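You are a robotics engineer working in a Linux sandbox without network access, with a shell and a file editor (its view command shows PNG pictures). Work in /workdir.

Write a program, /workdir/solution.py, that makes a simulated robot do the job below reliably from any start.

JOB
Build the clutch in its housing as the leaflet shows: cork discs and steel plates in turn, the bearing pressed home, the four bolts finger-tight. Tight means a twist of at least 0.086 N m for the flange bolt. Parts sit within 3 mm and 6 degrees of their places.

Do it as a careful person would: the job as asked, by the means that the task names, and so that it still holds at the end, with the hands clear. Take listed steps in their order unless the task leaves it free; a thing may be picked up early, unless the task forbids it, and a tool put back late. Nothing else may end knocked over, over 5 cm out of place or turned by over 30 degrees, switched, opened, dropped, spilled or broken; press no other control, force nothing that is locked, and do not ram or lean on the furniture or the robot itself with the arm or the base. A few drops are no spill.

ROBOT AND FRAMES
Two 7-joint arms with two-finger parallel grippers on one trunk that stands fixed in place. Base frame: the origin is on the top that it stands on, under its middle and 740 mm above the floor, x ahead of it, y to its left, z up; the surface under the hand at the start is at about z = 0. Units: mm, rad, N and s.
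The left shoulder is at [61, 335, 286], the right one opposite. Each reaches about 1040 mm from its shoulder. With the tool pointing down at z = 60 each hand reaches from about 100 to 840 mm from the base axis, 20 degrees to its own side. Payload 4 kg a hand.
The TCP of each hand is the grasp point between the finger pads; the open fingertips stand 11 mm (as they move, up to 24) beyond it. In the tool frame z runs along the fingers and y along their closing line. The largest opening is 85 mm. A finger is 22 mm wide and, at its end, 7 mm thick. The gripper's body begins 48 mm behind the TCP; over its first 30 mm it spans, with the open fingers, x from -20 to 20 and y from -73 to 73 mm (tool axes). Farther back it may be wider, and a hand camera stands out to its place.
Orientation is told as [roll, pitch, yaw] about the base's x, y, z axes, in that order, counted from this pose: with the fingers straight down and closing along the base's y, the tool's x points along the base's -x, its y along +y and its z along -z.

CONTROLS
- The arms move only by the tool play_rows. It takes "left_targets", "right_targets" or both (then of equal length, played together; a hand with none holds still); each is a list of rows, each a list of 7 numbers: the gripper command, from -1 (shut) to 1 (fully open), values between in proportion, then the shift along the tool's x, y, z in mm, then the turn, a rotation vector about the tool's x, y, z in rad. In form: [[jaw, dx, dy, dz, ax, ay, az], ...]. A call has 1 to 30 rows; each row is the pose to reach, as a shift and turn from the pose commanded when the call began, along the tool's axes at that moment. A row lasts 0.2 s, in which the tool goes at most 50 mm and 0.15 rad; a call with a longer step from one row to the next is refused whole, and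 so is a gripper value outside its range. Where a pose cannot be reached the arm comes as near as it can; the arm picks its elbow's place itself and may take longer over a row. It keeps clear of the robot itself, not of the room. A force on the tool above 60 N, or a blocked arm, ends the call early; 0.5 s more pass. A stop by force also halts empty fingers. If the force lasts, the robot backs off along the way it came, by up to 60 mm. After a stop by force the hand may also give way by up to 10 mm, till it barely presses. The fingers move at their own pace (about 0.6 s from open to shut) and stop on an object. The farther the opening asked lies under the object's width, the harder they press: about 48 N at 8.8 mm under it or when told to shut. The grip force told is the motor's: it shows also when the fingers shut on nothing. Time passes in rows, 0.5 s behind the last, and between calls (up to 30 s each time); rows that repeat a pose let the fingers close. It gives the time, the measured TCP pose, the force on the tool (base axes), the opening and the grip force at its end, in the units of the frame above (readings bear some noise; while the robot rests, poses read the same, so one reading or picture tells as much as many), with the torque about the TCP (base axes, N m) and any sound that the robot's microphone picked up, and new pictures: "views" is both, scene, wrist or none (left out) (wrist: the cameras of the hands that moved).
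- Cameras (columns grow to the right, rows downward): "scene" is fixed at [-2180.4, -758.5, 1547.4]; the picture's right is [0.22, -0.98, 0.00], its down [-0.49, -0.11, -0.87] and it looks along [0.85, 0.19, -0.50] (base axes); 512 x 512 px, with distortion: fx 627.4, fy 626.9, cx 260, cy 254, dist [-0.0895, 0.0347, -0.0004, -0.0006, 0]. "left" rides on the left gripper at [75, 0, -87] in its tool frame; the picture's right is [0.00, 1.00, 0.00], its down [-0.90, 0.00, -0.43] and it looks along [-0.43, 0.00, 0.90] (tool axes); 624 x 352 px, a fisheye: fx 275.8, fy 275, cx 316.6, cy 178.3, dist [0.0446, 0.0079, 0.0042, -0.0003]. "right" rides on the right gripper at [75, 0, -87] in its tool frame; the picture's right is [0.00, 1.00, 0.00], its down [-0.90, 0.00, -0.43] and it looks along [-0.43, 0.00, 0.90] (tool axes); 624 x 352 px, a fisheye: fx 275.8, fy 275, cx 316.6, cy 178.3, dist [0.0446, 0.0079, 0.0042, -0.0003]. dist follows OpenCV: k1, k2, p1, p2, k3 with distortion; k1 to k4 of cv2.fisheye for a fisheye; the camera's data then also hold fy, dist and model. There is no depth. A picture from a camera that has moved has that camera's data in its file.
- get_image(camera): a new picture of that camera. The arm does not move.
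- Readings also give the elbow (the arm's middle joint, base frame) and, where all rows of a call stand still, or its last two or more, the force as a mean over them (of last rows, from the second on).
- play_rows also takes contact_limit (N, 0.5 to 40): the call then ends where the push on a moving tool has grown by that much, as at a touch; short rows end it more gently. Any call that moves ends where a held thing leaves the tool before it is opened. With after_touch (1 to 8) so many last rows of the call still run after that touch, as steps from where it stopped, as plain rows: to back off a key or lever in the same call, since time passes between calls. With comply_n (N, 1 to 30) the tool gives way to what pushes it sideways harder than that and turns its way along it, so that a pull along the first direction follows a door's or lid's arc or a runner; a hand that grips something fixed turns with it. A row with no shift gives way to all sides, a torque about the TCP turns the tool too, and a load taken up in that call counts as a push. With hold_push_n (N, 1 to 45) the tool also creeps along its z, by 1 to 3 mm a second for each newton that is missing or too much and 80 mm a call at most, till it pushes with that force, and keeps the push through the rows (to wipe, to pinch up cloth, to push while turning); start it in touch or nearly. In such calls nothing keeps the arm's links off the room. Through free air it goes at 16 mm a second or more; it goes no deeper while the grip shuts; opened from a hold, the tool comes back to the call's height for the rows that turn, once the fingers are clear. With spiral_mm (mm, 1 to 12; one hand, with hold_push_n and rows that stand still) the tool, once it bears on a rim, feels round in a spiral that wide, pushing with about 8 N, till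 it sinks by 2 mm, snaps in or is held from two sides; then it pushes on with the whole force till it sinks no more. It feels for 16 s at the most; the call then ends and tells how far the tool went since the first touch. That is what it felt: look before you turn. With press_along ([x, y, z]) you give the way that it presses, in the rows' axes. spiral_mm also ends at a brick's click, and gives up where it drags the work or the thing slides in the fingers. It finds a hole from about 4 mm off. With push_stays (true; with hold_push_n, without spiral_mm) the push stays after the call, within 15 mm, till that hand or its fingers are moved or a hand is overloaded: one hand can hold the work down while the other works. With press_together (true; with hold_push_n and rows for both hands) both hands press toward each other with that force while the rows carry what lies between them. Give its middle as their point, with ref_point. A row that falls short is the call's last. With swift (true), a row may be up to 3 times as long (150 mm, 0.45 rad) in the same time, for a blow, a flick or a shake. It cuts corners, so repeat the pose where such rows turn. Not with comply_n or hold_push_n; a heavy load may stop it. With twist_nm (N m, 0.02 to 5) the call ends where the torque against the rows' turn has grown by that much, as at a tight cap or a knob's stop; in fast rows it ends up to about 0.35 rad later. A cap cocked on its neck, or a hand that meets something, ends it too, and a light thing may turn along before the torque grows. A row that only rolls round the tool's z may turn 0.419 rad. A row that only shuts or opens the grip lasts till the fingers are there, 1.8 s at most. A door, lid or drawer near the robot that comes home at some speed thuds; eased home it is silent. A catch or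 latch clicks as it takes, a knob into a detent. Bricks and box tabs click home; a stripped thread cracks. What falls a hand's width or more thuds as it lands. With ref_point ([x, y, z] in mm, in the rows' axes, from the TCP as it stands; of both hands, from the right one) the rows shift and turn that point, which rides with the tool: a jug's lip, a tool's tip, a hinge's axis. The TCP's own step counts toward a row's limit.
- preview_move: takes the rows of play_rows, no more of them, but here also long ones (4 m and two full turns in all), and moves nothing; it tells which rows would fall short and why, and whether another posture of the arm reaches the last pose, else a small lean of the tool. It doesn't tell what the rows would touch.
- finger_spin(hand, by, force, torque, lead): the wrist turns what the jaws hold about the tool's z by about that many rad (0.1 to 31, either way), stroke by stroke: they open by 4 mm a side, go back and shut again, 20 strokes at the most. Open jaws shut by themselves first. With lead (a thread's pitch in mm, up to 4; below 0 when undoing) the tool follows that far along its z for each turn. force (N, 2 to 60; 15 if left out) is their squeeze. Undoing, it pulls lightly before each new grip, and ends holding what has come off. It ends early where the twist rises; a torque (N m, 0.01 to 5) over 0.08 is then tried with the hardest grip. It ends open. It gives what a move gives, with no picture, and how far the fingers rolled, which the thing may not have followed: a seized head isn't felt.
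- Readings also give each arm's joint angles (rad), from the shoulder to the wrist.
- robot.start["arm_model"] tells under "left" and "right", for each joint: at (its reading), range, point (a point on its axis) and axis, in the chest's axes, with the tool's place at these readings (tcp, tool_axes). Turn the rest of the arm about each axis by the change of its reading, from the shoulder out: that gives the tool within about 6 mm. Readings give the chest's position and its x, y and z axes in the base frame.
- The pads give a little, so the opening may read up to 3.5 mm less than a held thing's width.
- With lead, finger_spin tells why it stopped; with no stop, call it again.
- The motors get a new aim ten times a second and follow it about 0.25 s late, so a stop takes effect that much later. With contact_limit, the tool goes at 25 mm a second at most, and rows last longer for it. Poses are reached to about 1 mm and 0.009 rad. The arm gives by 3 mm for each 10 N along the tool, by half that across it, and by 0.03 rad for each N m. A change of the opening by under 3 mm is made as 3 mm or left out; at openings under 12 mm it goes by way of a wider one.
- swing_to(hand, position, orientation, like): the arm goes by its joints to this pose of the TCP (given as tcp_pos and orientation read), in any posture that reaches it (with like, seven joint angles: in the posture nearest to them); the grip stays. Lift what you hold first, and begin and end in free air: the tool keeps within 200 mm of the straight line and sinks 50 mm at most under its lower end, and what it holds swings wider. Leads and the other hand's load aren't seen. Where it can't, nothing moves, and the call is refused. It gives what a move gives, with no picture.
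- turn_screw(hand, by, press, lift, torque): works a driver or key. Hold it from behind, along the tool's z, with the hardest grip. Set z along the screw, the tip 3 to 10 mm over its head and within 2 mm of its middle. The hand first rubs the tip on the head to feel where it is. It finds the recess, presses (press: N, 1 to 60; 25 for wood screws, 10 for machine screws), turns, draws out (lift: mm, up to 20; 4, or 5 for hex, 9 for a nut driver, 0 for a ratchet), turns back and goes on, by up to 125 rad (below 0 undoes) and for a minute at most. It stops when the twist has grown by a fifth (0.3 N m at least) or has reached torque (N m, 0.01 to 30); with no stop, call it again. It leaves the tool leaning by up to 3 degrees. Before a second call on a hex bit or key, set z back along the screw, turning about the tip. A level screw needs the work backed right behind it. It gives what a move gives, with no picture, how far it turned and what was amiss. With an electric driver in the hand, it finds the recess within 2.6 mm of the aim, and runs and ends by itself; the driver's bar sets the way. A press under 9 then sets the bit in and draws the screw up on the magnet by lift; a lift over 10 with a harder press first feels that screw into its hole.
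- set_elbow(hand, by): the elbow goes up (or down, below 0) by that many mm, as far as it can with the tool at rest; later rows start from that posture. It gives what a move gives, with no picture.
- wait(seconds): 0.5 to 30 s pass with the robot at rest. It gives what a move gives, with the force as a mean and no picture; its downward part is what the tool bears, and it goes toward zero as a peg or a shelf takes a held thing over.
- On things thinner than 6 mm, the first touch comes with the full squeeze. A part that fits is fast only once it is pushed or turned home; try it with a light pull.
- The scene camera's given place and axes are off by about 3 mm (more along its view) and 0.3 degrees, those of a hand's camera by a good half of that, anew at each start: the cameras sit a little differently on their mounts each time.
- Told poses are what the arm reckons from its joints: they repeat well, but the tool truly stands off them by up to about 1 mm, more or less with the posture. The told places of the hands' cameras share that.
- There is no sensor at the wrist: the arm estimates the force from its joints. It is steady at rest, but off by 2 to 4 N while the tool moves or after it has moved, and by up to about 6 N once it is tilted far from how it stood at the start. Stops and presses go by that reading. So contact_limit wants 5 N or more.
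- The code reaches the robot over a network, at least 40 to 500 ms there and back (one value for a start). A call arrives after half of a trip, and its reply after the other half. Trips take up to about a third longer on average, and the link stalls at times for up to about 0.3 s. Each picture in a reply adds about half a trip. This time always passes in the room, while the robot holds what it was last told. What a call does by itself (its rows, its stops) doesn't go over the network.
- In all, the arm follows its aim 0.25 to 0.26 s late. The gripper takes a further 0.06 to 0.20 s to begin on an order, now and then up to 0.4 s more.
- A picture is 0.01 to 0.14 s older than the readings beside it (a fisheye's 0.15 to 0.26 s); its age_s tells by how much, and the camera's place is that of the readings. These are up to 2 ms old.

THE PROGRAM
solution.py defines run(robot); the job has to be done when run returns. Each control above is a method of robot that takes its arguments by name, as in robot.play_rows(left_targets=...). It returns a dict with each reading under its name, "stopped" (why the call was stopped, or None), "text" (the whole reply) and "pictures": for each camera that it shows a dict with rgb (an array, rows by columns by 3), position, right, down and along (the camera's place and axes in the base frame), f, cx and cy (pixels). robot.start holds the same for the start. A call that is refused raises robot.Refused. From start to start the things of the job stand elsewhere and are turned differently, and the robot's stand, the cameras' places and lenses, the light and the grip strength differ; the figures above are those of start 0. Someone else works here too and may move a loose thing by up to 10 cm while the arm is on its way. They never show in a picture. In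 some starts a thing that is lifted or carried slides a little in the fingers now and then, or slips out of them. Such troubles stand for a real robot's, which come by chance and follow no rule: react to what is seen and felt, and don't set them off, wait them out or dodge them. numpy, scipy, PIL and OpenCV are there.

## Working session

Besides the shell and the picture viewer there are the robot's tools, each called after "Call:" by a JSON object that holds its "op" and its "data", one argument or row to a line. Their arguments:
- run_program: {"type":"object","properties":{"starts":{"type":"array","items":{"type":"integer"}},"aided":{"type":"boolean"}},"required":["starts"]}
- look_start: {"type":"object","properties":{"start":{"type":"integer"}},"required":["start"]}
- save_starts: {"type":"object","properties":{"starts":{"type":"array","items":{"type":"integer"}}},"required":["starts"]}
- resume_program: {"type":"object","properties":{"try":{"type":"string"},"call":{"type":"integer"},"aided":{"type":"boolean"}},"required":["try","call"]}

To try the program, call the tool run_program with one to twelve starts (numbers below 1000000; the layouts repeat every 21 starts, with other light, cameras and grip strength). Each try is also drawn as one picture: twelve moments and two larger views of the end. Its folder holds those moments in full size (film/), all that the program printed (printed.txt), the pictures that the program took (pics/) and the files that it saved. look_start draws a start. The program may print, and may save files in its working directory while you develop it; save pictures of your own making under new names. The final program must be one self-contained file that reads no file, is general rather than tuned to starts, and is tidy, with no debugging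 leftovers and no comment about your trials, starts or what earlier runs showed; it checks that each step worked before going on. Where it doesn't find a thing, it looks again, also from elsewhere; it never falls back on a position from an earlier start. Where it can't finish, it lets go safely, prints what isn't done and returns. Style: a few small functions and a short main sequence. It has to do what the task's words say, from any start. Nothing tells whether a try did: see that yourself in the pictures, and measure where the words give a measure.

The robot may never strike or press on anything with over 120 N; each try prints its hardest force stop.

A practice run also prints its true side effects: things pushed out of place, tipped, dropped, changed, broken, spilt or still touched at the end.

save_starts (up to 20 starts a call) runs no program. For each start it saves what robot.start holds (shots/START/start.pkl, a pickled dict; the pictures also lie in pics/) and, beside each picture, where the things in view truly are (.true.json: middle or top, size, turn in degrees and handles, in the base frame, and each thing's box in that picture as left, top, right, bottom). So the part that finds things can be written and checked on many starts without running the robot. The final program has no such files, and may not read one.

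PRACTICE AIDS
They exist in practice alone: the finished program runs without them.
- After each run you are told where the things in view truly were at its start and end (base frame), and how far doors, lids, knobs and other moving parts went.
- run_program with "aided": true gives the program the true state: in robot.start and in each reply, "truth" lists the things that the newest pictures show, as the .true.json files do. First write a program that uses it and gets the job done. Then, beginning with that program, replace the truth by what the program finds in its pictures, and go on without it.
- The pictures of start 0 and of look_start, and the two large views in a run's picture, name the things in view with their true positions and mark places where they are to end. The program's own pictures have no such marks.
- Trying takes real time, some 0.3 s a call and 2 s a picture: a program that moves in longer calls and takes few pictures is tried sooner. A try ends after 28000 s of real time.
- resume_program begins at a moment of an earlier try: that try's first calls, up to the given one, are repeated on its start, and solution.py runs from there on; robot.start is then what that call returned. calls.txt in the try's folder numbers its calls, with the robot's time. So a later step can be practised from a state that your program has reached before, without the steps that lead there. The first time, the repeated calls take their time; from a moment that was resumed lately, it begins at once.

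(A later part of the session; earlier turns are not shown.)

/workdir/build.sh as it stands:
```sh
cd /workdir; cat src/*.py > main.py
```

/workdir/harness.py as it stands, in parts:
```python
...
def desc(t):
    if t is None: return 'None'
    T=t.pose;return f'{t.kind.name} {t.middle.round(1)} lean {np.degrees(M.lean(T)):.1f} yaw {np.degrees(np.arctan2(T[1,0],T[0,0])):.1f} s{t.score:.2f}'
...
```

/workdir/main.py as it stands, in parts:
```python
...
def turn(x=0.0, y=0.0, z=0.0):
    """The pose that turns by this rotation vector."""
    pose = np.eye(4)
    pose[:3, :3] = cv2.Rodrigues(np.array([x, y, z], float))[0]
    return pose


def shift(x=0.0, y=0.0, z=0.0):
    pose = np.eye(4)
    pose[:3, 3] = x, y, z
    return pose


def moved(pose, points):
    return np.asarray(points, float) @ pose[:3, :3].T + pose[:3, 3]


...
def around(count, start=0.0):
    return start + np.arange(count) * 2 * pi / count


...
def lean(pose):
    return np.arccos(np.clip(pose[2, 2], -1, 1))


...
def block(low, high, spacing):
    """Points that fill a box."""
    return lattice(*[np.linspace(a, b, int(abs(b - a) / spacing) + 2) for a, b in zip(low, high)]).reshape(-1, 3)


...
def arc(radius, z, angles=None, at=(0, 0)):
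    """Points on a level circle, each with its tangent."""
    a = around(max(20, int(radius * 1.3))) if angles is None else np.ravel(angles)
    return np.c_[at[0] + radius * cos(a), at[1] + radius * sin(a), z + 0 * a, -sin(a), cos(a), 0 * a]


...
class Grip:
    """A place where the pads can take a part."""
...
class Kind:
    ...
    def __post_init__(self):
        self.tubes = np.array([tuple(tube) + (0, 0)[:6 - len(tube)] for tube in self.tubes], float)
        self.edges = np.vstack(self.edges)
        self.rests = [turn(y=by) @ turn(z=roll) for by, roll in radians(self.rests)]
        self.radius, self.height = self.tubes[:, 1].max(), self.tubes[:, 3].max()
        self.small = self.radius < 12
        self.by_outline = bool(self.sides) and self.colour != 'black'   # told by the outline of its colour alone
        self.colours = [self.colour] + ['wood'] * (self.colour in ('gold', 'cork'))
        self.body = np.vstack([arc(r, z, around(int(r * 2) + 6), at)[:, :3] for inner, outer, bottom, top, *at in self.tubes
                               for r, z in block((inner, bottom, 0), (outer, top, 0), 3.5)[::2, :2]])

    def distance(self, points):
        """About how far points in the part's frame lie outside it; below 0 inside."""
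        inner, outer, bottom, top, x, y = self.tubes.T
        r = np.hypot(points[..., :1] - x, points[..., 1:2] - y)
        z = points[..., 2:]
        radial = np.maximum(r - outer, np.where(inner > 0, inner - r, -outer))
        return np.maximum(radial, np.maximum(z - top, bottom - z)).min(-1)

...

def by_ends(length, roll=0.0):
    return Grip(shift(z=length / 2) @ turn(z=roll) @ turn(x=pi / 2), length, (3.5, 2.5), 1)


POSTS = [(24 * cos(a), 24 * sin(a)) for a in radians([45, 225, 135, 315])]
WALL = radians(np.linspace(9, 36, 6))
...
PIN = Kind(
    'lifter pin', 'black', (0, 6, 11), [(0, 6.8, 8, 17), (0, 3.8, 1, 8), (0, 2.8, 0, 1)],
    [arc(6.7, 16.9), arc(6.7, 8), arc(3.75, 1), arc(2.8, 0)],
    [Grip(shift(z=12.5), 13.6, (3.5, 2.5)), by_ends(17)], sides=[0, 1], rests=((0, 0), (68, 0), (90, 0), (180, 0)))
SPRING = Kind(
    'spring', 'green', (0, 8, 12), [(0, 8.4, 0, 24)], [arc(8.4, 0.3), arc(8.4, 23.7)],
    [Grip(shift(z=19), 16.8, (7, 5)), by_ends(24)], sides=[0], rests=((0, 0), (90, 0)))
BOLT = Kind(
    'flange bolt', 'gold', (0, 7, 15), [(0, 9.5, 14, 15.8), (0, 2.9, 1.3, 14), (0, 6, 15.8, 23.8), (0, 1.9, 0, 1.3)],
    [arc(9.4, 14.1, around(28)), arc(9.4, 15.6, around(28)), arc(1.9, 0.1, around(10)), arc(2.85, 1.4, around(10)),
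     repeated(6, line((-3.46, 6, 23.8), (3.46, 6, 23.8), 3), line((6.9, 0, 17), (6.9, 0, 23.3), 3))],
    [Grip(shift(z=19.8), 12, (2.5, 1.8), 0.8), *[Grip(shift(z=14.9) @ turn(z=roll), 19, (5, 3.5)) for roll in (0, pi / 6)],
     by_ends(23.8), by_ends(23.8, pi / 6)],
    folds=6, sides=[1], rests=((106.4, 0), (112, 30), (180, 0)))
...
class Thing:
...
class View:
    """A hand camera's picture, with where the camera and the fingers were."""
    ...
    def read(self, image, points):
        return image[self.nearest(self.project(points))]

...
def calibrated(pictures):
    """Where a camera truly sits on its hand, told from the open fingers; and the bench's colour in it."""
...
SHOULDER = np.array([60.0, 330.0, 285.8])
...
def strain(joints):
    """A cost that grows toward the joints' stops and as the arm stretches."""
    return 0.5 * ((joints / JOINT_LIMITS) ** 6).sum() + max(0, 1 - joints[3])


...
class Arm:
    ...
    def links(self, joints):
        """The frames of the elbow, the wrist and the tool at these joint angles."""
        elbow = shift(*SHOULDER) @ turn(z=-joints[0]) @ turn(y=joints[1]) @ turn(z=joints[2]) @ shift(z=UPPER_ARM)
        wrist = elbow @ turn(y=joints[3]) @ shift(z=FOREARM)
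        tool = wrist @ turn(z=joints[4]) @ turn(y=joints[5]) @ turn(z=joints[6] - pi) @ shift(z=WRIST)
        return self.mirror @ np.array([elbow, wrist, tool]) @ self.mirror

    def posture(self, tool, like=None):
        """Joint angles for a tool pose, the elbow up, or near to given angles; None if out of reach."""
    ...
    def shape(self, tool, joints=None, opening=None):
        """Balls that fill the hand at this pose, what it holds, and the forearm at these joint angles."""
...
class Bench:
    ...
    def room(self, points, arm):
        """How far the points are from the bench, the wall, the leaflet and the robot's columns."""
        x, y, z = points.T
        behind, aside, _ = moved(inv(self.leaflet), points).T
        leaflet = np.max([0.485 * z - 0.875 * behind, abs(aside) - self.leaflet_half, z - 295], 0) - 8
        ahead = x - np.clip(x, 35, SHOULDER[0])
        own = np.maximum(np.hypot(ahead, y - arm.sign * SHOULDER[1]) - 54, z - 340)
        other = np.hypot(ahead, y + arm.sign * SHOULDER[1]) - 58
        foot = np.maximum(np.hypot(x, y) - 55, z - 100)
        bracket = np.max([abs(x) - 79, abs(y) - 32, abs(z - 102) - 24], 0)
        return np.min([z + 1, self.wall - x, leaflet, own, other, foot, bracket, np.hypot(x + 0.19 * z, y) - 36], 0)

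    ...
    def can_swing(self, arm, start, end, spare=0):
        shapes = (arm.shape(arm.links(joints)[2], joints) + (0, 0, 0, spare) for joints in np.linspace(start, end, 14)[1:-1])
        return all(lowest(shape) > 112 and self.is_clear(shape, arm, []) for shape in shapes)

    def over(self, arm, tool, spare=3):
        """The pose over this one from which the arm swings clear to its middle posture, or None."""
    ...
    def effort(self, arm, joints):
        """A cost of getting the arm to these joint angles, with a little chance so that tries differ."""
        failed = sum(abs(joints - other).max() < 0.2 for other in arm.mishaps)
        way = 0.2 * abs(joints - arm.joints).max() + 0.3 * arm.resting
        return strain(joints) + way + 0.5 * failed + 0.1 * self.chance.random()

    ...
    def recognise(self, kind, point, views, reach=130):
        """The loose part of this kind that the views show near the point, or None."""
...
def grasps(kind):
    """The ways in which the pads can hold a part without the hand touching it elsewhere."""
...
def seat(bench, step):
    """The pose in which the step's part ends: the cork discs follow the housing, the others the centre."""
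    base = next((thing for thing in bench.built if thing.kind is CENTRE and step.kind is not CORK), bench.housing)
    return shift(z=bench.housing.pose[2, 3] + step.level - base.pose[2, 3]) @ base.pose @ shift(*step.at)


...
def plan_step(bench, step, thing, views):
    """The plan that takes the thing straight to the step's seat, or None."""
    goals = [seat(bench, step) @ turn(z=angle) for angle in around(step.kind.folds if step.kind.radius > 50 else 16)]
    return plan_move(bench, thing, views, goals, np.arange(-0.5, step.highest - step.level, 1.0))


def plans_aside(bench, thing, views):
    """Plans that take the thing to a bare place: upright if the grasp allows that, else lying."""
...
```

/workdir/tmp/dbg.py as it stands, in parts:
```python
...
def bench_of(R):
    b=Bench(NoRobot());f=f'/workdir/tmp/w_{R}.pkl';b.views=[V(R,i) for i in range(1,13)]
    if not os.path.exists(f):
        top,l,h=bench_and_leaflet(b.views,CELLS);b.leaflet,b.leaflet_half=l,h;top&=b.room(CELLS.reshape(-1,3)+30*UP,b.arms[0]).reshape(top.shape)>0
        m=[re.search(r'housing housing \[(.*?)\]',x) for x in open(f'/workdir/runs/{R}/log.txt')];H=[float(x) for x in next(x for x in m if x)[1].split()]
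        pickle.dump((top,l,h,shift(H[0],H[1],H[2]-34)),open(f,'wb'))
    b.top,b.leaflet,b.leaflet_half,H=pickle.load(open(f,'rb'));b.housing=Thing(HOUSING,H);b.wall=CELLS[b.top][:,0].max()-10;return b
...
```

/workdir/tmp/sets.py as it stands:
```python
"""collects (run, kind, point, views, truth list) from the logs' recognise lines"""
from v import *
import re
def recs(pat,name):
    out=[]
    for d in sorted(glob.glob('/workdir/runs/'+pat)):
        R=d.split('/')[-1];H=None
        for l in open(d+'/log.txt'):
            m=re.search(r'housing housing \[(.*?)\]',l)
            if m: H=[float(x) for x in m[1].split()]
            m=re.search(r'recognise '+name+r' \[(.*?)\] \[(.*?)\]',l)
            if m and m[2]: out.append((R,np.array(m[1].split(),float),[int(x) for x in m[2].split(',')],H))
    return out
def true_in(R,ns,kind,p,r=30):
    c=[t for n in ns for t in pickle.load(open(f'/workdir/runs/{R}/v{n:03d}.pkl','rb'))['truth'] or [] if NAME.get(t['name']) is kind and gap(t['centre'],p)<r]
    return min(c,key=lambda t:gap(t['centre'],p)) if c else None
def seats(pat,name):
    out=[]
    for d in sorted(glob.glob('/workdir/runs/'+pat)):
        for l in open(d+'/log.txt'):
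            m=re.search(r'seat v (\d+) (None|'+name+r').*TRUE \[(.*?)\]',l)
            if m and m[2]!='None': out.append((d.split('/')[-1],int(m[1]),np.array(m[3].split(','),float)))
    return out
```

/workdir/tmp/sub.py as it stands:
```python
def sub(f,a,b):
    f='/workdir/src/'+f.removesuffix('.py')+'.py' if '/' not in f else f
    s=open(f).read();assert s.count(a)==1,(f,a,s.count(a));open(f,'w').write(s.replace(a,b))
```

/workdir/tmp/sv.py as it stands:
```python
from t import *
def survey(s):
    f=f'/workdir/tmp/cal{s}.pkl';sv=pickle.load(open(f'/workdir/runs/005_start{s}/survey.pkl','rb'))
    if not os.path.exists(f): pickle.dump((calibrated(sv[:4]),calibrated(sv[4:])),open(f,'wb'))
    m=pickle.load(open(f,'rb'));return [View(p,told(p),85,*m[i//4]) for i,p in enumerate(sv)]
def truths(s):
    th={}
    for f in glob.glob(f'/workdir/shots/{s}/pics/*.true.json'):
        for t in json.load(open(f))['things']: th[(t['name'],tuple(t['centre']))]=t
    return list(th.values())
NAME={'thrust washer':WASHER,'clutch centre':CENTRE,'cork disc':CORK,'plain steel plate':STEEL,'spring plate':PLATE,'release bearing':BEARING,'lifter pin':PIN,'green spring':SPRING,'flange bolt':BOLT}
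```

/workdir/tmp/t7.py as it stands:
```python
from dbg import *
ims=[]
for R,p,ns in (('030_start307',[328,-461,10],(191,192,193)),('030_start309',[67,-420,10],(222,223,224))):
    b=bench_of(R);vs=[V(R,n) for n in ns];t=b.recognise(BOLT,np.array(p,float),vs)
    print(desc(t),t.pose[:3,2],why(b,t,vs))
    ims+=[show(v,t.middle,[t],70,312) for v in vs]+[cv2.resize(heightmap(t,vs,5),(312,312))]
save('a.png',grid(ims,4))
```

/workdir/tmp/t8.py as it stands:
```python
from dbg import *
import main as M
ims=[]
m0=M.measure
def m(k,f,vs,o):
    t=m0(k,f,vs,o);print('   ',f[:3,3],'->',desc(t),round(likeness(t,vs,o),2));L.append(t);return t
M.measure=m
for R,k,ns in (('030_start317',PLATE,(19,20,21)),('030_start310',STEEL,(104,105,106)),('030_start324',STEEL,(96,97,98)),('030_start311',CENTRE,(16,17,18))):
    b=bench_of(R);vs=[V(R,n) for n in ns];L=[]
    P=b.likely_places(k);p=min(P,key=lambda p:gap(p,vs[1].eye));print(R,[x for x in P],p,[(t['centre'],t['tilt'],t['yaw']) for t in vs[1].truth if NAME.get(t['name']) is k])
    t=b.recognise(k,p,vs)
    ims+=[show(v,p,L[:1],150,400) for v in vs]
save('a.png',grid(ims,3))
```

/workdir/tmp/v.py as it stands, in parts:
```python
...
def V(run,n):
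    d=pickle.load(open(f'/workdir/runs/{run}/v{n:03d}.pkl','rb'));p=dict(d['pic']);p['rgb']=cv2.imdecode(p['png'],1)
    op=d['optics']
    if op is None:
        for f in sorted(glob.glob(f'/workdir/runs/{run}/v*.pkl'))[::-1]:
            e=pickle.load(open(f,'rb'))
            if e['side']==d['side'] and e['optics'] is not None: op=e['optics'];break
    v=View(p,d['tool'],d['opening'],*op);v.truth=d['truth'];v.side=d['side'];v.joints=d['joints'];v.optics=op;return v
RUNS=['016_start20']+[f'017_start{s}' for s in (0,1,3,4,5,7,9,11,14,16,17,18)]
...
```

View /workdir/tmp/a.png

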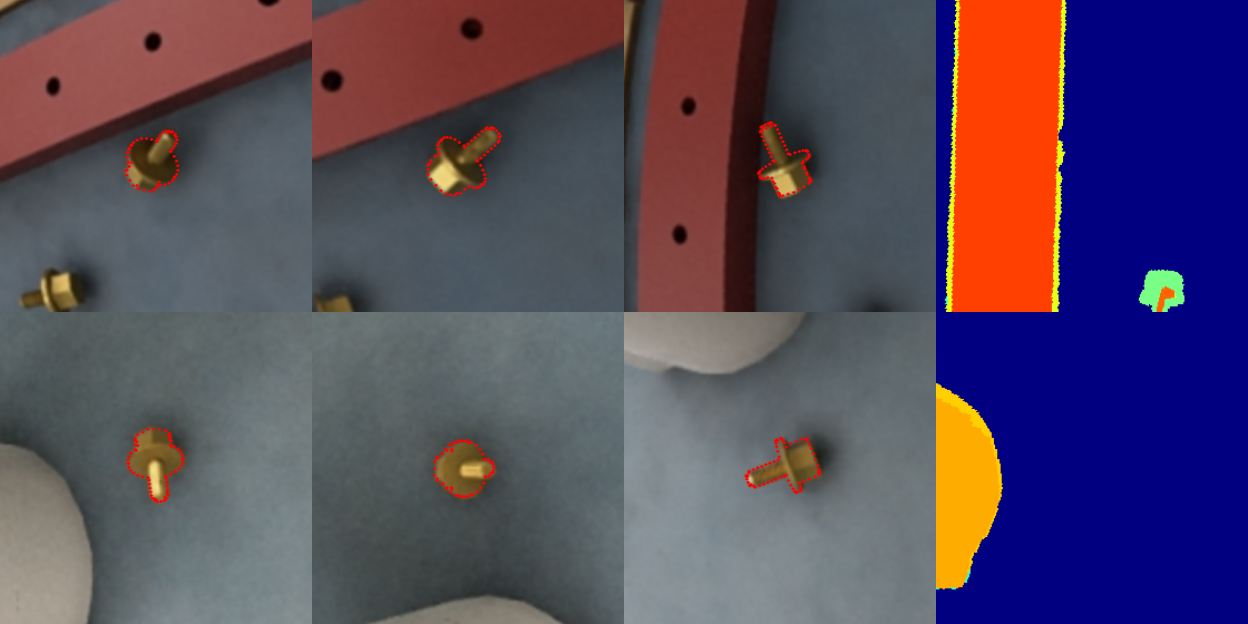

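```bash
cd /workdir/tmp; python3 - <<'E'
s=open('v.py').read()
s=s.replace("    v=View(p,d['tool']","""    if op is None:
        es=[pickle.load(open(f,'rb')) for f in sorted(glob.glob(f'/workdir/runs/{run}/v*.pkl'))[:12]]
        op=calibrated([{**e['pic'],'rgb':cv2.imdecode(e['pic']['png'],1)} for e in es if e['side']==d['side']])
    v=View(p,d['tool']""")
open('v.py','w').write(s)
E
ls ../runs/030_start3{10,24,11}/v*.pkl | sort | awk -F/ '{a[$3]=$4} END{for(k in a)print k,a[k]}'; timeout 550 python3 t8.py
```

```text
030_start324 v098.pkl
030_start310 v106.pkl
030_start311 v018.pkl
030_start317 [array([ 410., -300.,   12.]), array([ 166., -494.,   12.]), array([ 254., -608.,   20.]), array([ 396., -454.,   12.]), array([ 248., -460.,   12.]), array([ 558., -442.,   20.])] [ 166. -494.   12.] [([94.0, -496.0, 9.0], 0, -91.0)]
    [ 101. -495.   12.] -> spring plate [ 101.1 -495.5    9. ] lean 0.0 yaw 89.7 s0.40 0.59
    [ 165. -489.    8.] -> spring plate [ 166.7 -493.8   16.5] lean 8.6 yaw 3.1 s0.36 0.46
030_start310 [array([ 416., -266.,   14.]), array([ 264., -414.,   14.]), array([ 426., -108.,    6.]), array([ 264., -264.,   14.]), array([ 282., -322.,   14.]), array([ 508., -260.,    6.])] [ 426. -108.    6.] [([267.0, -261.0, 13.0], 0, -84.0), ([276.0, -100.0, 51.0], 0, 23.0), ([276.0, -100.0, 46.0], 0, -43.0)]
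    [ 344. -118.   10.] -> steel plate [ 340.8 -117.7   13. ] lean 0.0 yaw 7.7 s0.13 0.08
    [ 362. -100.    8.] -> steel plate [361.3 -94.5   8. ] lean 60.7 yaw -169.9 s0.26 0.0
    [ 364. -120.   10.] -> steel plate [ 361.1 -122.2   14.4] lean 70.4 yaw -136.8 s0.51 0.0
    [ 354. -124.    0.] -> steel plate [ 355.6 -126.2   -5.9] lean 66.2 yaw -137.8 s0.42 0.0
    [378. -90.  38.] -> steel plate [376.  -88.3  43.7] lean 71.4 yaw -148.0 s0.28 0.0
    [ 390. -120.   44.] -> steel plate [ 388.5 -119.3   40.9] lean 46.7 yaw -170.5 s0.41 0.01
    [ 316. -114.   16.] -> steel plate [ 317.2 -117.7   19.5] lean 52.0 yaw 165.1 s0.30 0.1
    [ 318. -122.    2.] -> steel plate [ 318.2 -121.     7.7] lean 69.0 yaw -161.9 s0.32 0.5
    [ 318. -114.   34.] -> steel plate [ 321.8 -112.5   37.3] lean 63.7 yaw 147.7 s0.25 0.68
030_start324 [array([ 246., -614.,   14.]), array([ 402., -472.,   14.]), array([ 426., -312.,    6.]), array([ 250., -468.,    6.]), array([ 332., -414.,   14.]), array([ 384., -388.,    6.])] [ 426. -312.    6.] [([253.0, -466.0, 13.0], 0, -86.0), ([276.0, -300.0, 46.0], 0, 22.0), ([276.0, -300.0, 51.0], 0, 45.0)]
    [ 316. -292.   62.] -> steel plate [ 315.8 -293.2   65.4] lean 42.5 yaw -164.2 s0.33 0.4
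    [ 318. -294.   18.] -> steel plate [ 316.3 -297.2   22.3] lean 57.7 yaw -0.1 s0.35 0.39
    [ 322. -308.   28.] -> steel plate [ 321.6 -306.1   25.1] lean 63.3 yaw -3.1 s0.38 0.35
    [ 318. -298.   30.] -> steel plate [ 316.6 -296.1   33.3] lean 48.4 yaw 10.5 s0.33 0.41
    [ 318. -298.   44.] -> steel plate [ 316.6 -296.3   50. ] lean 52.9 yaw -168.6 s0.20 0.21
    [ 316. -290.   38.] -> steel plate [ 315.1 -291.    41.6] lean 62.7 yaw -142.2 s0.34 0.22
    [ 316. -304.   54.] -> steel plate [ 313.7 -306.9   57.5] lean 35.2 yaw -156.5 s0.28 0.32
    [ 330. -298.   38.] -> steel plate [ 328.2 -294.4   37.3] lean 62.3 yaw 30.3 s0.32 0.31
030_start311 [array([ 242., -132.,   17.]), array([436.,   6.,   9.]), array([ 276., -306.,   17.]), array([ 276., -160.,   17.]), array([ 428., -160.,    9.]), array([476.,   8.,   9.])] [ 242. -132.   17.] [([438.0, 8.0, 27.0], 0, -88.0)]
    [ 242. -132.   17.] -> clutch centre [ 244.1 -130.4   46.2] lean 0.0 yaw 22.5 s0.20 0.94
    [ 244. -130.   22.] -> clutch centre [ 243.6 -130.6   47.6] lean 0.0 yaw 26.1 s0.22 0.92
    [ 258. -124.   26.] -> clutch centre [ 272.1 -120.6   36.5] lean 42.1 yaw 29.6 s0.24 0.74
    [ 252. -142.   20.] -> clutch centre [ 263.4 -147.3   36.2] lean 27.5 yaw 12.2 s0.18 0.84
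    [ 278. -174.   10.] -> clutch centre [ 275.1 -187.2   32.1] lean 38.4 yaw -62.4 s0.27 0.62
    [ 290. -168.    0.] -> clutch centre [ 305.9 -166.     0.9] lean 63.6 yaw 68.2 s0.28 0.82
    [ 250. -118.   20.] -> clutch centre [ 257.3 -111.2   37.9] lean 29.6 yaw 85.9 s0.18 0.84
    [ 232. -122.   14.] -> clutch centre [ 230.9 -114.7   36.9] lean 23.3 yaw 153.4 s0.16 0.95
    [ 292. -162.    8.] -> clutch centre [ 310.3 -158.1   10.5] lean 69.1 yaw 92.4 s0.20 0.74
```

```bash
cd /workdir; ./lg 030_start315 1150 1560 '' 40 | cut -c1-150; ./lg 030_start312 2969 3150 'TROUBLE|plan|picked|put down|let go|recog|aside' | cut -c1-150; cd tmp; cat > t9.py <<'E'
from dbg import *
R='030_start312';b=bench_of(R)
for s in STEPS[:17]: b.built.append(Thing(s.kind,seat(b,s)))
vs=[V(R,n) for n in (197,198,199)];t=b.recognise(BOLT,np.array([456,-706,19.]),vs)
p=plan_step(b,STEPS[17],t,vs);a=p.arm;print(p.end@p.grasp.tool)
a.load=Thing(BOLT,inv(p.grasp.tool))
for w in (85,19):
    a.reply=dict(a.reply);a.reply['right_grip_width']=w
    for dz in (25,22):
      for sp in (3,-2):
        tool=shift(z=dz)@p.end@p.grasp.tool;goal=a.posture(tool)
        print(w,dz,sp,goal,b.over(a,tool,sp) is not None)
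E
python3 t9.py
```

```text
[1162] recognise pin [178. -86. 15.] [139, 140, 141] None 0.4s
[1174] recognise pin [178. -122. 15.] [142, 143, 144] None 7.0s
[1193] recognise pin [178. -8. 15.] [145, 146, 147] None 0.4s
[1207] recognise pin [178. 58. 15.] [148, 149, 150] None 7.4s
[1207] survey 151
[1298] recognise pin [198. -558. 15.] [163, 164, 165] pin [198.1 -561.4 6.8] lean 90.0 yaw 17.2 s0.72 TRUE [198.0, -561.0, 7.0] yaw 105.0 tilt 90 3.1s
[1298] plan right w13.6 o25.6 tip0.0 tilt15>tilt75u end[226.2 -249.4 76. ] c4.7 1.2s
[1329] picked v 166 w 13.7
[1340] load v 167 w 13.7 [0. 0. 0.] [0. 0. 0.] pin [226.2 -250. 102.6] lean 0.3 yaw 134.3 s0.00 TRUE [226.0, -250.0, 103.0] yaw -102.0 tilt 1
[1340] clutch v 167 [-1. -0.2 0.4] [-0. 0.1 0.2]
[1345] load v 168 w 13.7 [0. 0. 0.] [0. 0. 0.] pin [224.5 -249.6 96.8] lean 0.2 yaw 134.4 s0.00 TRUE [224.0, -249.0, 96.0] yaw -102.0 tilt 1
[1345] clutch v 168 [0.1 0.1 0.2] [-0. 0. 0.2]
[1358] ! right stopped in row 3 (right hand): it sank and bears again, or is held from two sides ['the right tool went since the first touch: [-0.1, -
[1358] let go at pin [226.2 -251.3 84.3] lean 0.4 yaw 135.6 s0.00 F [-2. -0.7 1.2]
[1388] clutch v 170 [0. -1.1 0.6] [-0. -0.1 -0.7]
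[1388] seat v 170 pin [225.9 -250.6 81.3] lean 0.4 yaw -1.2 s0.82 TRUE [226.0, -251.0, 81.0] yaw -101.0 tilt 0 0.1s
[1388] HOME
[1388] === build spring 67.5 built 12 cpu 210
[1425] recognise spring [84. -46. 16.] [171, 172, 173] spring [81.6 -45. 12. ] lean 0.0 yaw -63.8 s0.61 TRUE [81.0, -45.0, 12.0] yaw -151.0 tilt 0 1.6
[1425] plan left w16.8 o28.8 tip8.9 tilt30>tilt30 end[243.3 -232.6 67. ] c1.7 2.4s
[1441] picked v 174 w 16.3
[1445] load v 175 w 16.3 [-0. 0. 0.] [0. 0. 0.] spring [243. -231.9 119.5] lean 0.1 yaw 44.6 s0.00 TRUE [243.0, -232.0, 119.0] yaw -110.0 tilt 1
[1445] clutch v 175 [-0.6 -1.2 0.8] [-0. 0. -0.5]
[1450] load v 176 w 16.3 [-0. 0. 0.] [0. 0. 0.] spring [243.7 -233.5 111.9] lean 0.3 yaw 43.6 s0.00 TRUE [243.0, -234.0, 112.0] yaw -111.0 tilt 1
[1450] clutch v 176 [-0.5 -1.1 0.7] [-0.1 -0. -0.8]
[1457] ! left stopped in row 6 (left hand): TOUCH [] p [247.1 -230.8 126.2] F [0.6 1.7 -0.4] w 16.3
[1465] ! left stopped in row 3 (left hand): it sank and bears again, or is held from two sides ['the left tool went since the first touch: [0.8, 2.1, 
[1465] let go at spring [243.2 -233. 80.7] lean 4.0 yaw 44.5 s0.00 F [0.8 1.2 2.2]
[1474] clutch v 178 [-0.8 -1.2 0.2] [-0.1 -0.1 -0.4]
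[1474] seat v 178 None TRUE [244.0, -232.0, 81.0] yaw -108.0 tilt 0 0.1s
[1474] NOT HOME
[1474] === build spring 67.5 built 12 cpu 221
[1482] clutch v 180 [-0.4 -1. 0.3] [-0.1 -0. -0.1]
[1482] seat v 180 spring [242.9 -233.5 79.8] lean 0.1 yaw -0.7 s0.00 TRUE [244.0, -232.0, 81.0] yaw -108.0 tilt 0 0.1s
[1482] HOME
[1482] === build spring 67.5 built 13 cpu 223
[1496] recognise spring [246. 238. 16.] [181, 182, 183] spring [243.9 238.8 12. ] lean 0.0 yaw 0.0 s0.68 TRUE [245.0, 239.0, 12.0] yaw 136.0 tilt 0 1.
[1496] plan left w16.8 o28.8 tip6.9 tilt30>tilt30 end[209.1 -266.2 67. ] c1.9 1.2s
[1520] picked v 184 w 16.3
[1533] load v 185 w 16.3 [-0. 0. 0.] [0. 0. 0.] spring [208.9 -266.4 119.7] lean 0.3 yaw 67.4 s0.00 TRUE [208.0, -269.0, 120.0] yaw -67.0 tilt 0
...
[2969] picked v 224 w 18.8
[2969] TROUBLE in put_in the right arm has no clear way
[2977] let go at bolt [455.1 -707. 11. ] lean 111.8 yaw 36.6 s0.00 F [0.4 0.4 2.6]
[2981] put down [444. -703. 15.]
[3000] recognise bolt [455. -707. 14.] [225, 226, 227] bolt [454.6 -706.8 10.3] lean 112.0 yaw 103.6 s0.60 TRUE [209.0, -132.0, 90.0] yaw -95.0 tilt 0
[3000] plan right w19 o31 tip-0.2 tilt22>tilt90u end[242.9 -166.7 84.7] c4.5 1.9s
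[3033] picked v 228 w 18.8
[3071] let go at bolt [243.2 -167.7 95.4] lean 4.3 yaw 89.7 s0.00 F [0.5 -2.1 1.5]
[[  -0.      0.92   -0.38  216.2 ]
 [   0.      0.38    0.92 -184.67]
 [   1.      0.     -0.    101.6 ]
 [   0.      0.      0.      1.  ]]
85 25 3 [-0.47  1.22  0.    2.2   2.42 -1.36  0.19] True
85 25 -2 [-0.47  1.22  0.    2.2   2.42 -1.36  0.19] True
85 22 3 [-0.47  1.23  0.    2.19  2.42 -1.35  0.19] True
85 22 -2 [-0.47  1.23  0.    2.19  2.42 -1.35  0.19] True
19 25 3 [-0.47  1.22  0.    2.2   2.42 -1.36  0.19] True
19 25 -2 [-0.47  1.22  0.    2.2   2.42 -1.36  0.19] True
19 22 3 [-0.47  1.23  0.    2.19  2.42 -1.35  0.19] True
19 22 -2 [-0.47  1.23  0.    2.19  2.42 -1.35  0.19] True
```

```bash
cd /workdir/tmp; grep "seat v.*centre" ../runs/030_start312/log.txt | cut -c1-120; cat > t9.py <<'E'
from dbg import *
R='030_start312';b=bench_of(R)
for s in STEPS[:17]: b.built.append(Thing(s.kind,seat(b,s)))
vs=[V(R,n) for n in (197,198,199)];t=b.recognise(BOLT,np.array([456,-706,19.]),vs)
p=plan_step(b,STEPS[17],t,vs);a=p.arm
a.load=Thing(BOLT,inv(p.grasp.tool));a.reply=dict(a.reply)
for ang in np.radians(np.arange(-50,51,5)):
  end=p.end@turn(z=ang);o=[]
  for w in (85,19):
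    a.reply['right_grip_width']=w
    for sp in (3,-2):
        tool=shift(z=22)@end@p.grasp.tool;goal=a.posture(tool)
        o.append(b.over(a,tool,sp) is not None)
  print(round(np.degrees(ang)),goal,o)
E
python3 t9.py
```

```text
[412]   seat v 45 clutch centre [ 226.1 -150.9   64.6] lean 0.4 yaw 90.1 s0.91 TRUE [226.0, -150.0, 65.0] yaw 90.0 tilt 
-50 None [False, False, False, False]
-45 None [False, False, False, False]
-40 None [False, False, False, False]
-35 None [False, False, False, False]
-30 None [False, False, False, False]
-25 [-0.89  1.38  0.    2.45 -0.86  1.08 -2.64] [False, False, False, False]
-20 [-0.79  1.34  0.    2.4  -0.83  1.14 -2.71] [False, False, False, False]
-15 [-0.7   1.3   0.    2.35 -0.8   1.2  -2.78] [False, False, False, False]
-10 [-0.62  1.27  0.    2.3  -0.78  1.25 -2.84] [False, False, False, False]
-5 [-0.55  1.25  0.    2.25  2.39 -1.31  0.24] [True, True, True, True]
0 [-0.47  1.23  0.    2.19  2.42 -1.35  0.19] [True, True, True, True]
5 [-0.4   1.22  0.    2.14  2.44 -1.4   0.14] [False, False, False, False]
10 [-0.34  1.21  0.    2.09  2.47 -1.45  0.1 ] [False, False, False, False]
15 [-0.27  1.2   0.    2.03  2.5  -1.49  0.06] [False, False, False, False]
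20 [-0.21  1.2   0.    1.98  2.52 -1.54  0.02] [False, False, False, False]
25 [-0.15  1.2   0.    1.93  2.55 -1.58 -0.01] [False, False, False, False]
30 [-0.09  1.2   0.    1.88  2.58 -1.62 -0.03] [False, False, False, False]
35 [-0.03  1.21  0.    1.83  2.6  -1.66 -0.05] [False, False, False, False]
40 [ 0.03  1.21  0.    1.78  2.63 -1.7  -0.07] [False, False, False, False]
45 [ 0.08  1.22  0.    1.74  2.66 -1.74 -0.09] [False, False, False, False]
50 [ 0.14  1.22  0.    1.69  2.69 -1.78 -0.1 ] [False, False, False, False]
```

```bash
cd /workdir; for s in 139 141; do ./lg 024_start$s 0 5000 'recognise flange|plan|TROUBLE|GAVE|aside' 60 | grep -A3 'recognise bolt' | cut -c1-150 | tail -16; echo; done;  ./lg 030_start307 1400 1600 'recognise|plan|TROUBLE|GAVE|aside'; ./lg 030_start309 0 3000 'recognise flange' | cut -c1-150
```

```text
[1400] recognise bolt [120. -432. 19.] [178, 179, 180] bolt [118.1 -430.1 10.2] lean 106.4 yaw 68.5 s0.71 TRUE [118.0, -430.0, 10.0] yaw -111.0 tilt 107 5.1s
[1400] plan right w19 o31 tip0.4 tilt46u>tilt60 end[258.8 16.8 84.5] c3.7 1.0s
[1401] recognise bolt [148. -678. 19.] [172, 173, 174] bolt [147.3 -674.6 10.2] lean 106.4 yaw 29.6 s0.81 TRUE [147.0, -675.0, 10.0] yaw -150.0 tilt 1
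[1456] recognise bolt [378. -332. 14.] [176, 177, 178] None 3.9s
[1476] recognise bolt [456. -708. 19.] [179, 180, 181] bolt [456.6 -705.4 10.2] lean 106.4 yaw 154.6 s0.69 TRUE [457.0, -706.0, 10.0] yaw -27.0 tilt 1
[1829] recognise bolt [78. -494. 19.] [188, 189, 190] bolt [68.8 -491. 10.2] lean 106.4 yaw 164.2 s0.77 5.8s
[2227] recognise bolt [524. -550. 19.] [198, 199, 200] bolt [531.7 -551.7 10.2] lean 106.4 yaw -105.8 s0.88 3.1s
[2638] recognise bolt [78. -418. 19.] [219, 220, 221] bolt [66.8 -419.6 10.3] lean 112.0 yaw 127.2 s0.61 TRUE [67.0, -419.0, 10.0] yaw -121.0 tilt 112
[2678] recognise bolt [67. -420. 10.] [222, 223, 224] bolt [66.9 -419.5 10.3] lean 112.0 yaw 126.3 s0.76 TRUE [67.0, -419.0, 10.0] yaw -121.0 tilt 112
[2729] recognise bolt [67. -419. 10.] [225, 226, 227] bolt [67.1 -419.4 10.3] lean 112.0 yaw 127.8 s0.74 TRUE [67.0, -419.0, 10.0] yaw -121.0 tilt 112
[2765] recognise bolt [67. -419. 10.] [228, 229, 230] bolt [67.3 -419.1 10.3] lean 112.0 yaw 126.4 s0.81 TRUE [67.0, -419.0, 10.0] yaw -121.0 tilt 112
[2804] recognise bolt [67. -419. 10.] [231, 232, 233] bolt [67.1 -419.3 10.3] lean 112.0 yaw 126.1 s0.78 TRUE [67.0, -419.0, 10.0] yaw -121.0 tilt 112
[2853] recognise bolt [67. -419. 10.] [234, 235, 236] bolt [67.5 -419.6 10.3] lean 112.0 yaw 127.1 s0.70 TRUE [67.0, -419.0, 10.0] yaw -121.0 tilt 112
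[2886] recognise bolt [68. -420. 10.] [237, 238, 239] bolt [67.3 -418.9 10.3] lean 112.0 yaw 125.1 s0.74 TRUE [67.0, -419.0, 10.0] yaw -121.0 tilt 112
[2921] recognise bolt [67. -419. 10.] [240, 241, 242] bolt [67.2 -419.6 10.3] lean 112.0 yaw 125.6 s0.82 TRUE [259.0, -182.0, 90.0] yaw -1.0 tilt 0 4.
```

```bash
cd /workdir; ls runs | awk -F_start '{a[$1]=a[$1]" "$2%21} END{for(k in a) print k":"a[k]}' | sort | tail -14; grep -h "recognise flange" runs/02[2-5]*/log.txt runs/030*/log.txt | grep -o 'flange bolt \[[^]]*\] lean [0-9.]*' | awk '{print $NF}' | sort | uniq -c
```

```text
017: 0 1 11 14 16 17 18 3 4 5 7 9
018: 1
019: 0 1 5 9
020: 0 1 5 7 9 14 18 20
021: 1
022: 3 4 7 9 14 17 0 5 11 16 18 20
023: 7
024: 0 1 2 5 9 18 4 8 6 10 12 13
025: 0 1 2 3 4 5 6 7 8 9 10 11
026: 12 14 16 18 12 13 15 17 13 15 19 20
027: 12
028: 12
029: 12
030: 12 13 14 15 16 17 18 19 20 0 2 9
     79 106.4
     34 112.0
      8 180.0
      1 62.5
```

```bash
cd /workdir/tmp; python3 - <<'E'
from sub import sub
# lengthwise grips
sub('b_parts',"""        self.body = np.vstack([arc(r, z, around(int(r * 2) + 6), at)[:, :3] for inner, outer, bottom, top, *at in self.tubes
                               for r, z in block((inner, bottom, 0), (outer, top, 0), 3.5)[::2, :2]])
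""","""        self.body = np.vstack([arc(r, z, around(int(r * 2) + 6), at)[:, :3] for inner, outer, bottom, top, *at in self.tubes
                               for r, z in block((inner, bottom, 0), (outer, top, 0), 3.5)[::2, :2]])
        self.grips = [*self.grips, *(self.by_ends(rest) for rest in self.rests if 1 < lean(rest) < 2)]

    def by_ends(self, rest):
        \"\"\"The grip on both ends of the part as it lies so.\"\"\"
        body = moved(rest, self.body)
        ends = np.array([body[abs(body[:, 0] - x) < 0.3].mean(0) for x in (body[:, 0].min(), body[:, 0].max())])
        return Grip(inv(rest) @ shift(*ends.mean(0)) @ turn(z=pi / 2), np.ptp(body[:, 0]), (4.5, 3), 1)
""")
sub('b_parts',"""def by_ends(length, roll=0.0):
    return Grip(shift(z=length / 2) @ turn(z=roll) @ turn(x=pi / 2), length, (3.5, 2.5), 1)


""","")
sub('b_parts',", by_ends(17)]","]")
sub('b_parts',", by_ends(24)]","]")
sub('b_parts',"""for roll in (0, pi / 6)],
     by_ends(23.8), by_ends(23.8, pi / 6)],""","for roll in (0, pi / 6)]],")
# swings judged alike whatever the opening
sub('f_bench',"""        shapes = (arm.shape(arm.links(joints)[2], joints) + (0, 0, 0, spare) for joints in np.linspace(start, end, 14)[1:-1])
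""","""        shapes = (arm.shape(arm.links(joints)[2], joints, 50) + (0, 0, 0, spare)
                  for joints in np.linspace(start, end, 14)[1:-1])
""")
sub('f_bench',"return strain(joints) + way + 0.5 * failed + 0.1","return strain(joints) + way + 0.6 * failed ** 2 + 0.1")
sub('f_bench',"other = np.hypot(ahead, y + arm.sign * SHOULDER[1]) - 58","other = np.hypot(ahead, y + arm.sign * SHOULDER[1]) - np.where(z > 200, 80, 58)")
sub('h_job',"np.arange(-0.5, step.highest - step.level, 1.0)","np.arange(1.5, step.highest - step.level, 1.0)")
E
cd ..; sh build.sh; cd tmp; python3 -c "
from v import *
for k in (PIN,SPRING,BOLT):
    for g in k.grips: print(k.name,round(g.width,1),g.frame[:3,3],g.frame[:3,1])
    print(len(grasps(k)))
"; cat pl.py | head -30; cat >> t7.py <<'E'
    
for R,p,ns,n in (('030_start307',[328,-461,10],(191,192,193),17),('030_start309',[67,-420,10],(222,223,224),19)):
    b=bench_of(R);vs=[V(R,n) for n in ns];t=b.recognise(BOLT,np.array(p,float),vs)
    for pl,l in plans_aside(b,t,vs): print(pl.arm.side,pl.grasp.width,pl.cost,(pl.start@pl.grasp.tool)[:3,2],desc(l));break
E
python3 t7.py
```

```text
lifter pin 13.6 [ 0.   0.  12.5] [0. 1. 0.]
lifter pin 19.3 [ 1.93 -0.    8.5 ] [-0.37  0.   -0.93]
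lifter pin 17.0 [-0.   0.   8.5] [-0.  0. -1.]
720
spring 16.8 [ 0.  0. 19.] [0. 1. 0.]
spring 24.0 [-0.  0. 12.] [-0.  0. -1.]
480
flange bolt 12 [ 0.   0.  19.8] [0. 1. 0.]
flange bolt 19 [ 0.   0.  14.9] [0. 1. 0.]
flange bolt 19 [ 0.   0.  14.9] [-0.5   0.87  0.  ]
flange bolt 25.1 [-2.08  0.   11.9 ] [ 0.28  0.   -0.96]
flange bolt 25.0 [-1.79  0.87 11.9 ] [ 0.32 -0.19 -0.93]
998
from v import *
from multiprocessing import Pool
only=sys.argv[1].split(',') if len(sys.argv)>1 and sys.argv[1] else None
def tdesc(T): return f"tilt{np.degrees(np.arccos(-T[2,2])):.0f}{'u' if T[2,0]<-.1 else ''}"
def one(R):
    b,looks,tr=world(R);out=[];res=[r for r in pickle.load(open('ev.pkl','rb')) if r[1]==R];cnt={}
    for name,_,ns,m,T,p in res:
        k=KIND[name]
        if only and not any(o==name.split()[-1] or o==name for o in only): continue
        if m is None: continue
        pose=m[0]
        if k is PIN and T and T['tilt']==0: pose=shift(*Thing(k,pose).middle[:2],T['centre'][2]-9)
        t=Thing(k,pose);i=[j for j,s in enumerate(STEPS) if s.kind is k];i=i[cnt.get(k,0)%len(i)];cnt[k]=cnt.get(k,0)+1
        b.built=[]
        for s in STEPS[:i]: b.built.append(Thing(s.kind,seat(b,s)@shift(z=-6*(s.kind is BOLT))))
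        st=STEPS[i];vs=[V(R,n) for n in ns];t0=time.process_time()
        goals=[seat(b,st)@turn(z=a) for a in around(k.folds if k.radius>50 else 16)]
        pl=plan_move(b,t,vs,goals,np.arange(-.5,st.highest-st.level,1.));dt=time.process_time()-t0
        ch=''
        if not pl:
            u,w=t,vs
            for hop in range(3):
                best=None
                for p2,landed in plans_aside(b,u,w):
                    on=plan_step(b,st,landed,[])
                    if on or not best: best=p2,landed,on
                    if on: break
                if not best: ch+=' STUCK';break
                p2,u,on=best;w=[];ch+=f" | {p2.arm.side[0]} w{p2.grasp.width} {tdesc(p2.start@p2.grasp.tool)}>{tdesc(p2.end@p2.grasp.tool)} {u.middle.round()} l{np.degrees(lean(u.pose)):.0f}"
                if on: ch+=f' OK c{on.cost:.1f}';break
flange bolt [ 327.7 -461.2   10.3] lean 112.0 yaw -37.8 s0.73 [-0.88 -0.31 -0.37] {('right', 19, 'clutter'): 56, ('right', np.float64(25.062170103112095), 'body'): 8, ('right', np.float64(25.062170103112095), 'over'): 8, ('right', np.float64(25.062170103112095), 'clutter'): 39, ('left', np.float64(25.062170103112095), 'body'): 2, ('right', np.float64(25.062170103112095), 'ok'): 2, ('left', np.float64(25.062170103112095), 'clutter'): 6, ('right', np.float64(24.981408011140854), 'body'): 3, ('right', np.float64(24.981408011140854), 'over'): 4, ('right', np.float64(24.981408011140854), 'ok'): 4, ('right', np.float64(24.981408011140854), 'clutter'): 62, ('left', np.float64(24.981408011140854), 'clutter'): 3, ('left', np.float64(24.981408011140854), 'ok'): 2, ('left', np.float64(24.981408011140854), 'body'): 4}
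flange bolt [  66.9 -419.5   10.3] lean 112.0 yaw 126.3 s0.77 [ 0.93  0.05 -0.37] {('right', 19, 'body'): 16, ('left', np.float64(25.062170103112095), 'body'): 51, ('right', np.float64(25.062170103112095), 'body'): 2, ('right', np.float64(25.062170103112095), 'ok'): 11, ('left', np.float64(24.981408011140854), 'body'): 59, ('right', np.float64(24.981408011140854), 'ok'): 15}
right 24.981408011140854 3.7201652756799586 [ 0.16  0.35 -0.92] flange bolt [120.  -36.   10.2] lean 106.4 yaw 170.7 s0.00
right 24.981408011140854 4.287240613214295 [-0.04  0.71 -0.71] flange bolt [120.   28.   10.2] lean 106.4 yaw -30.0 s0.00
```

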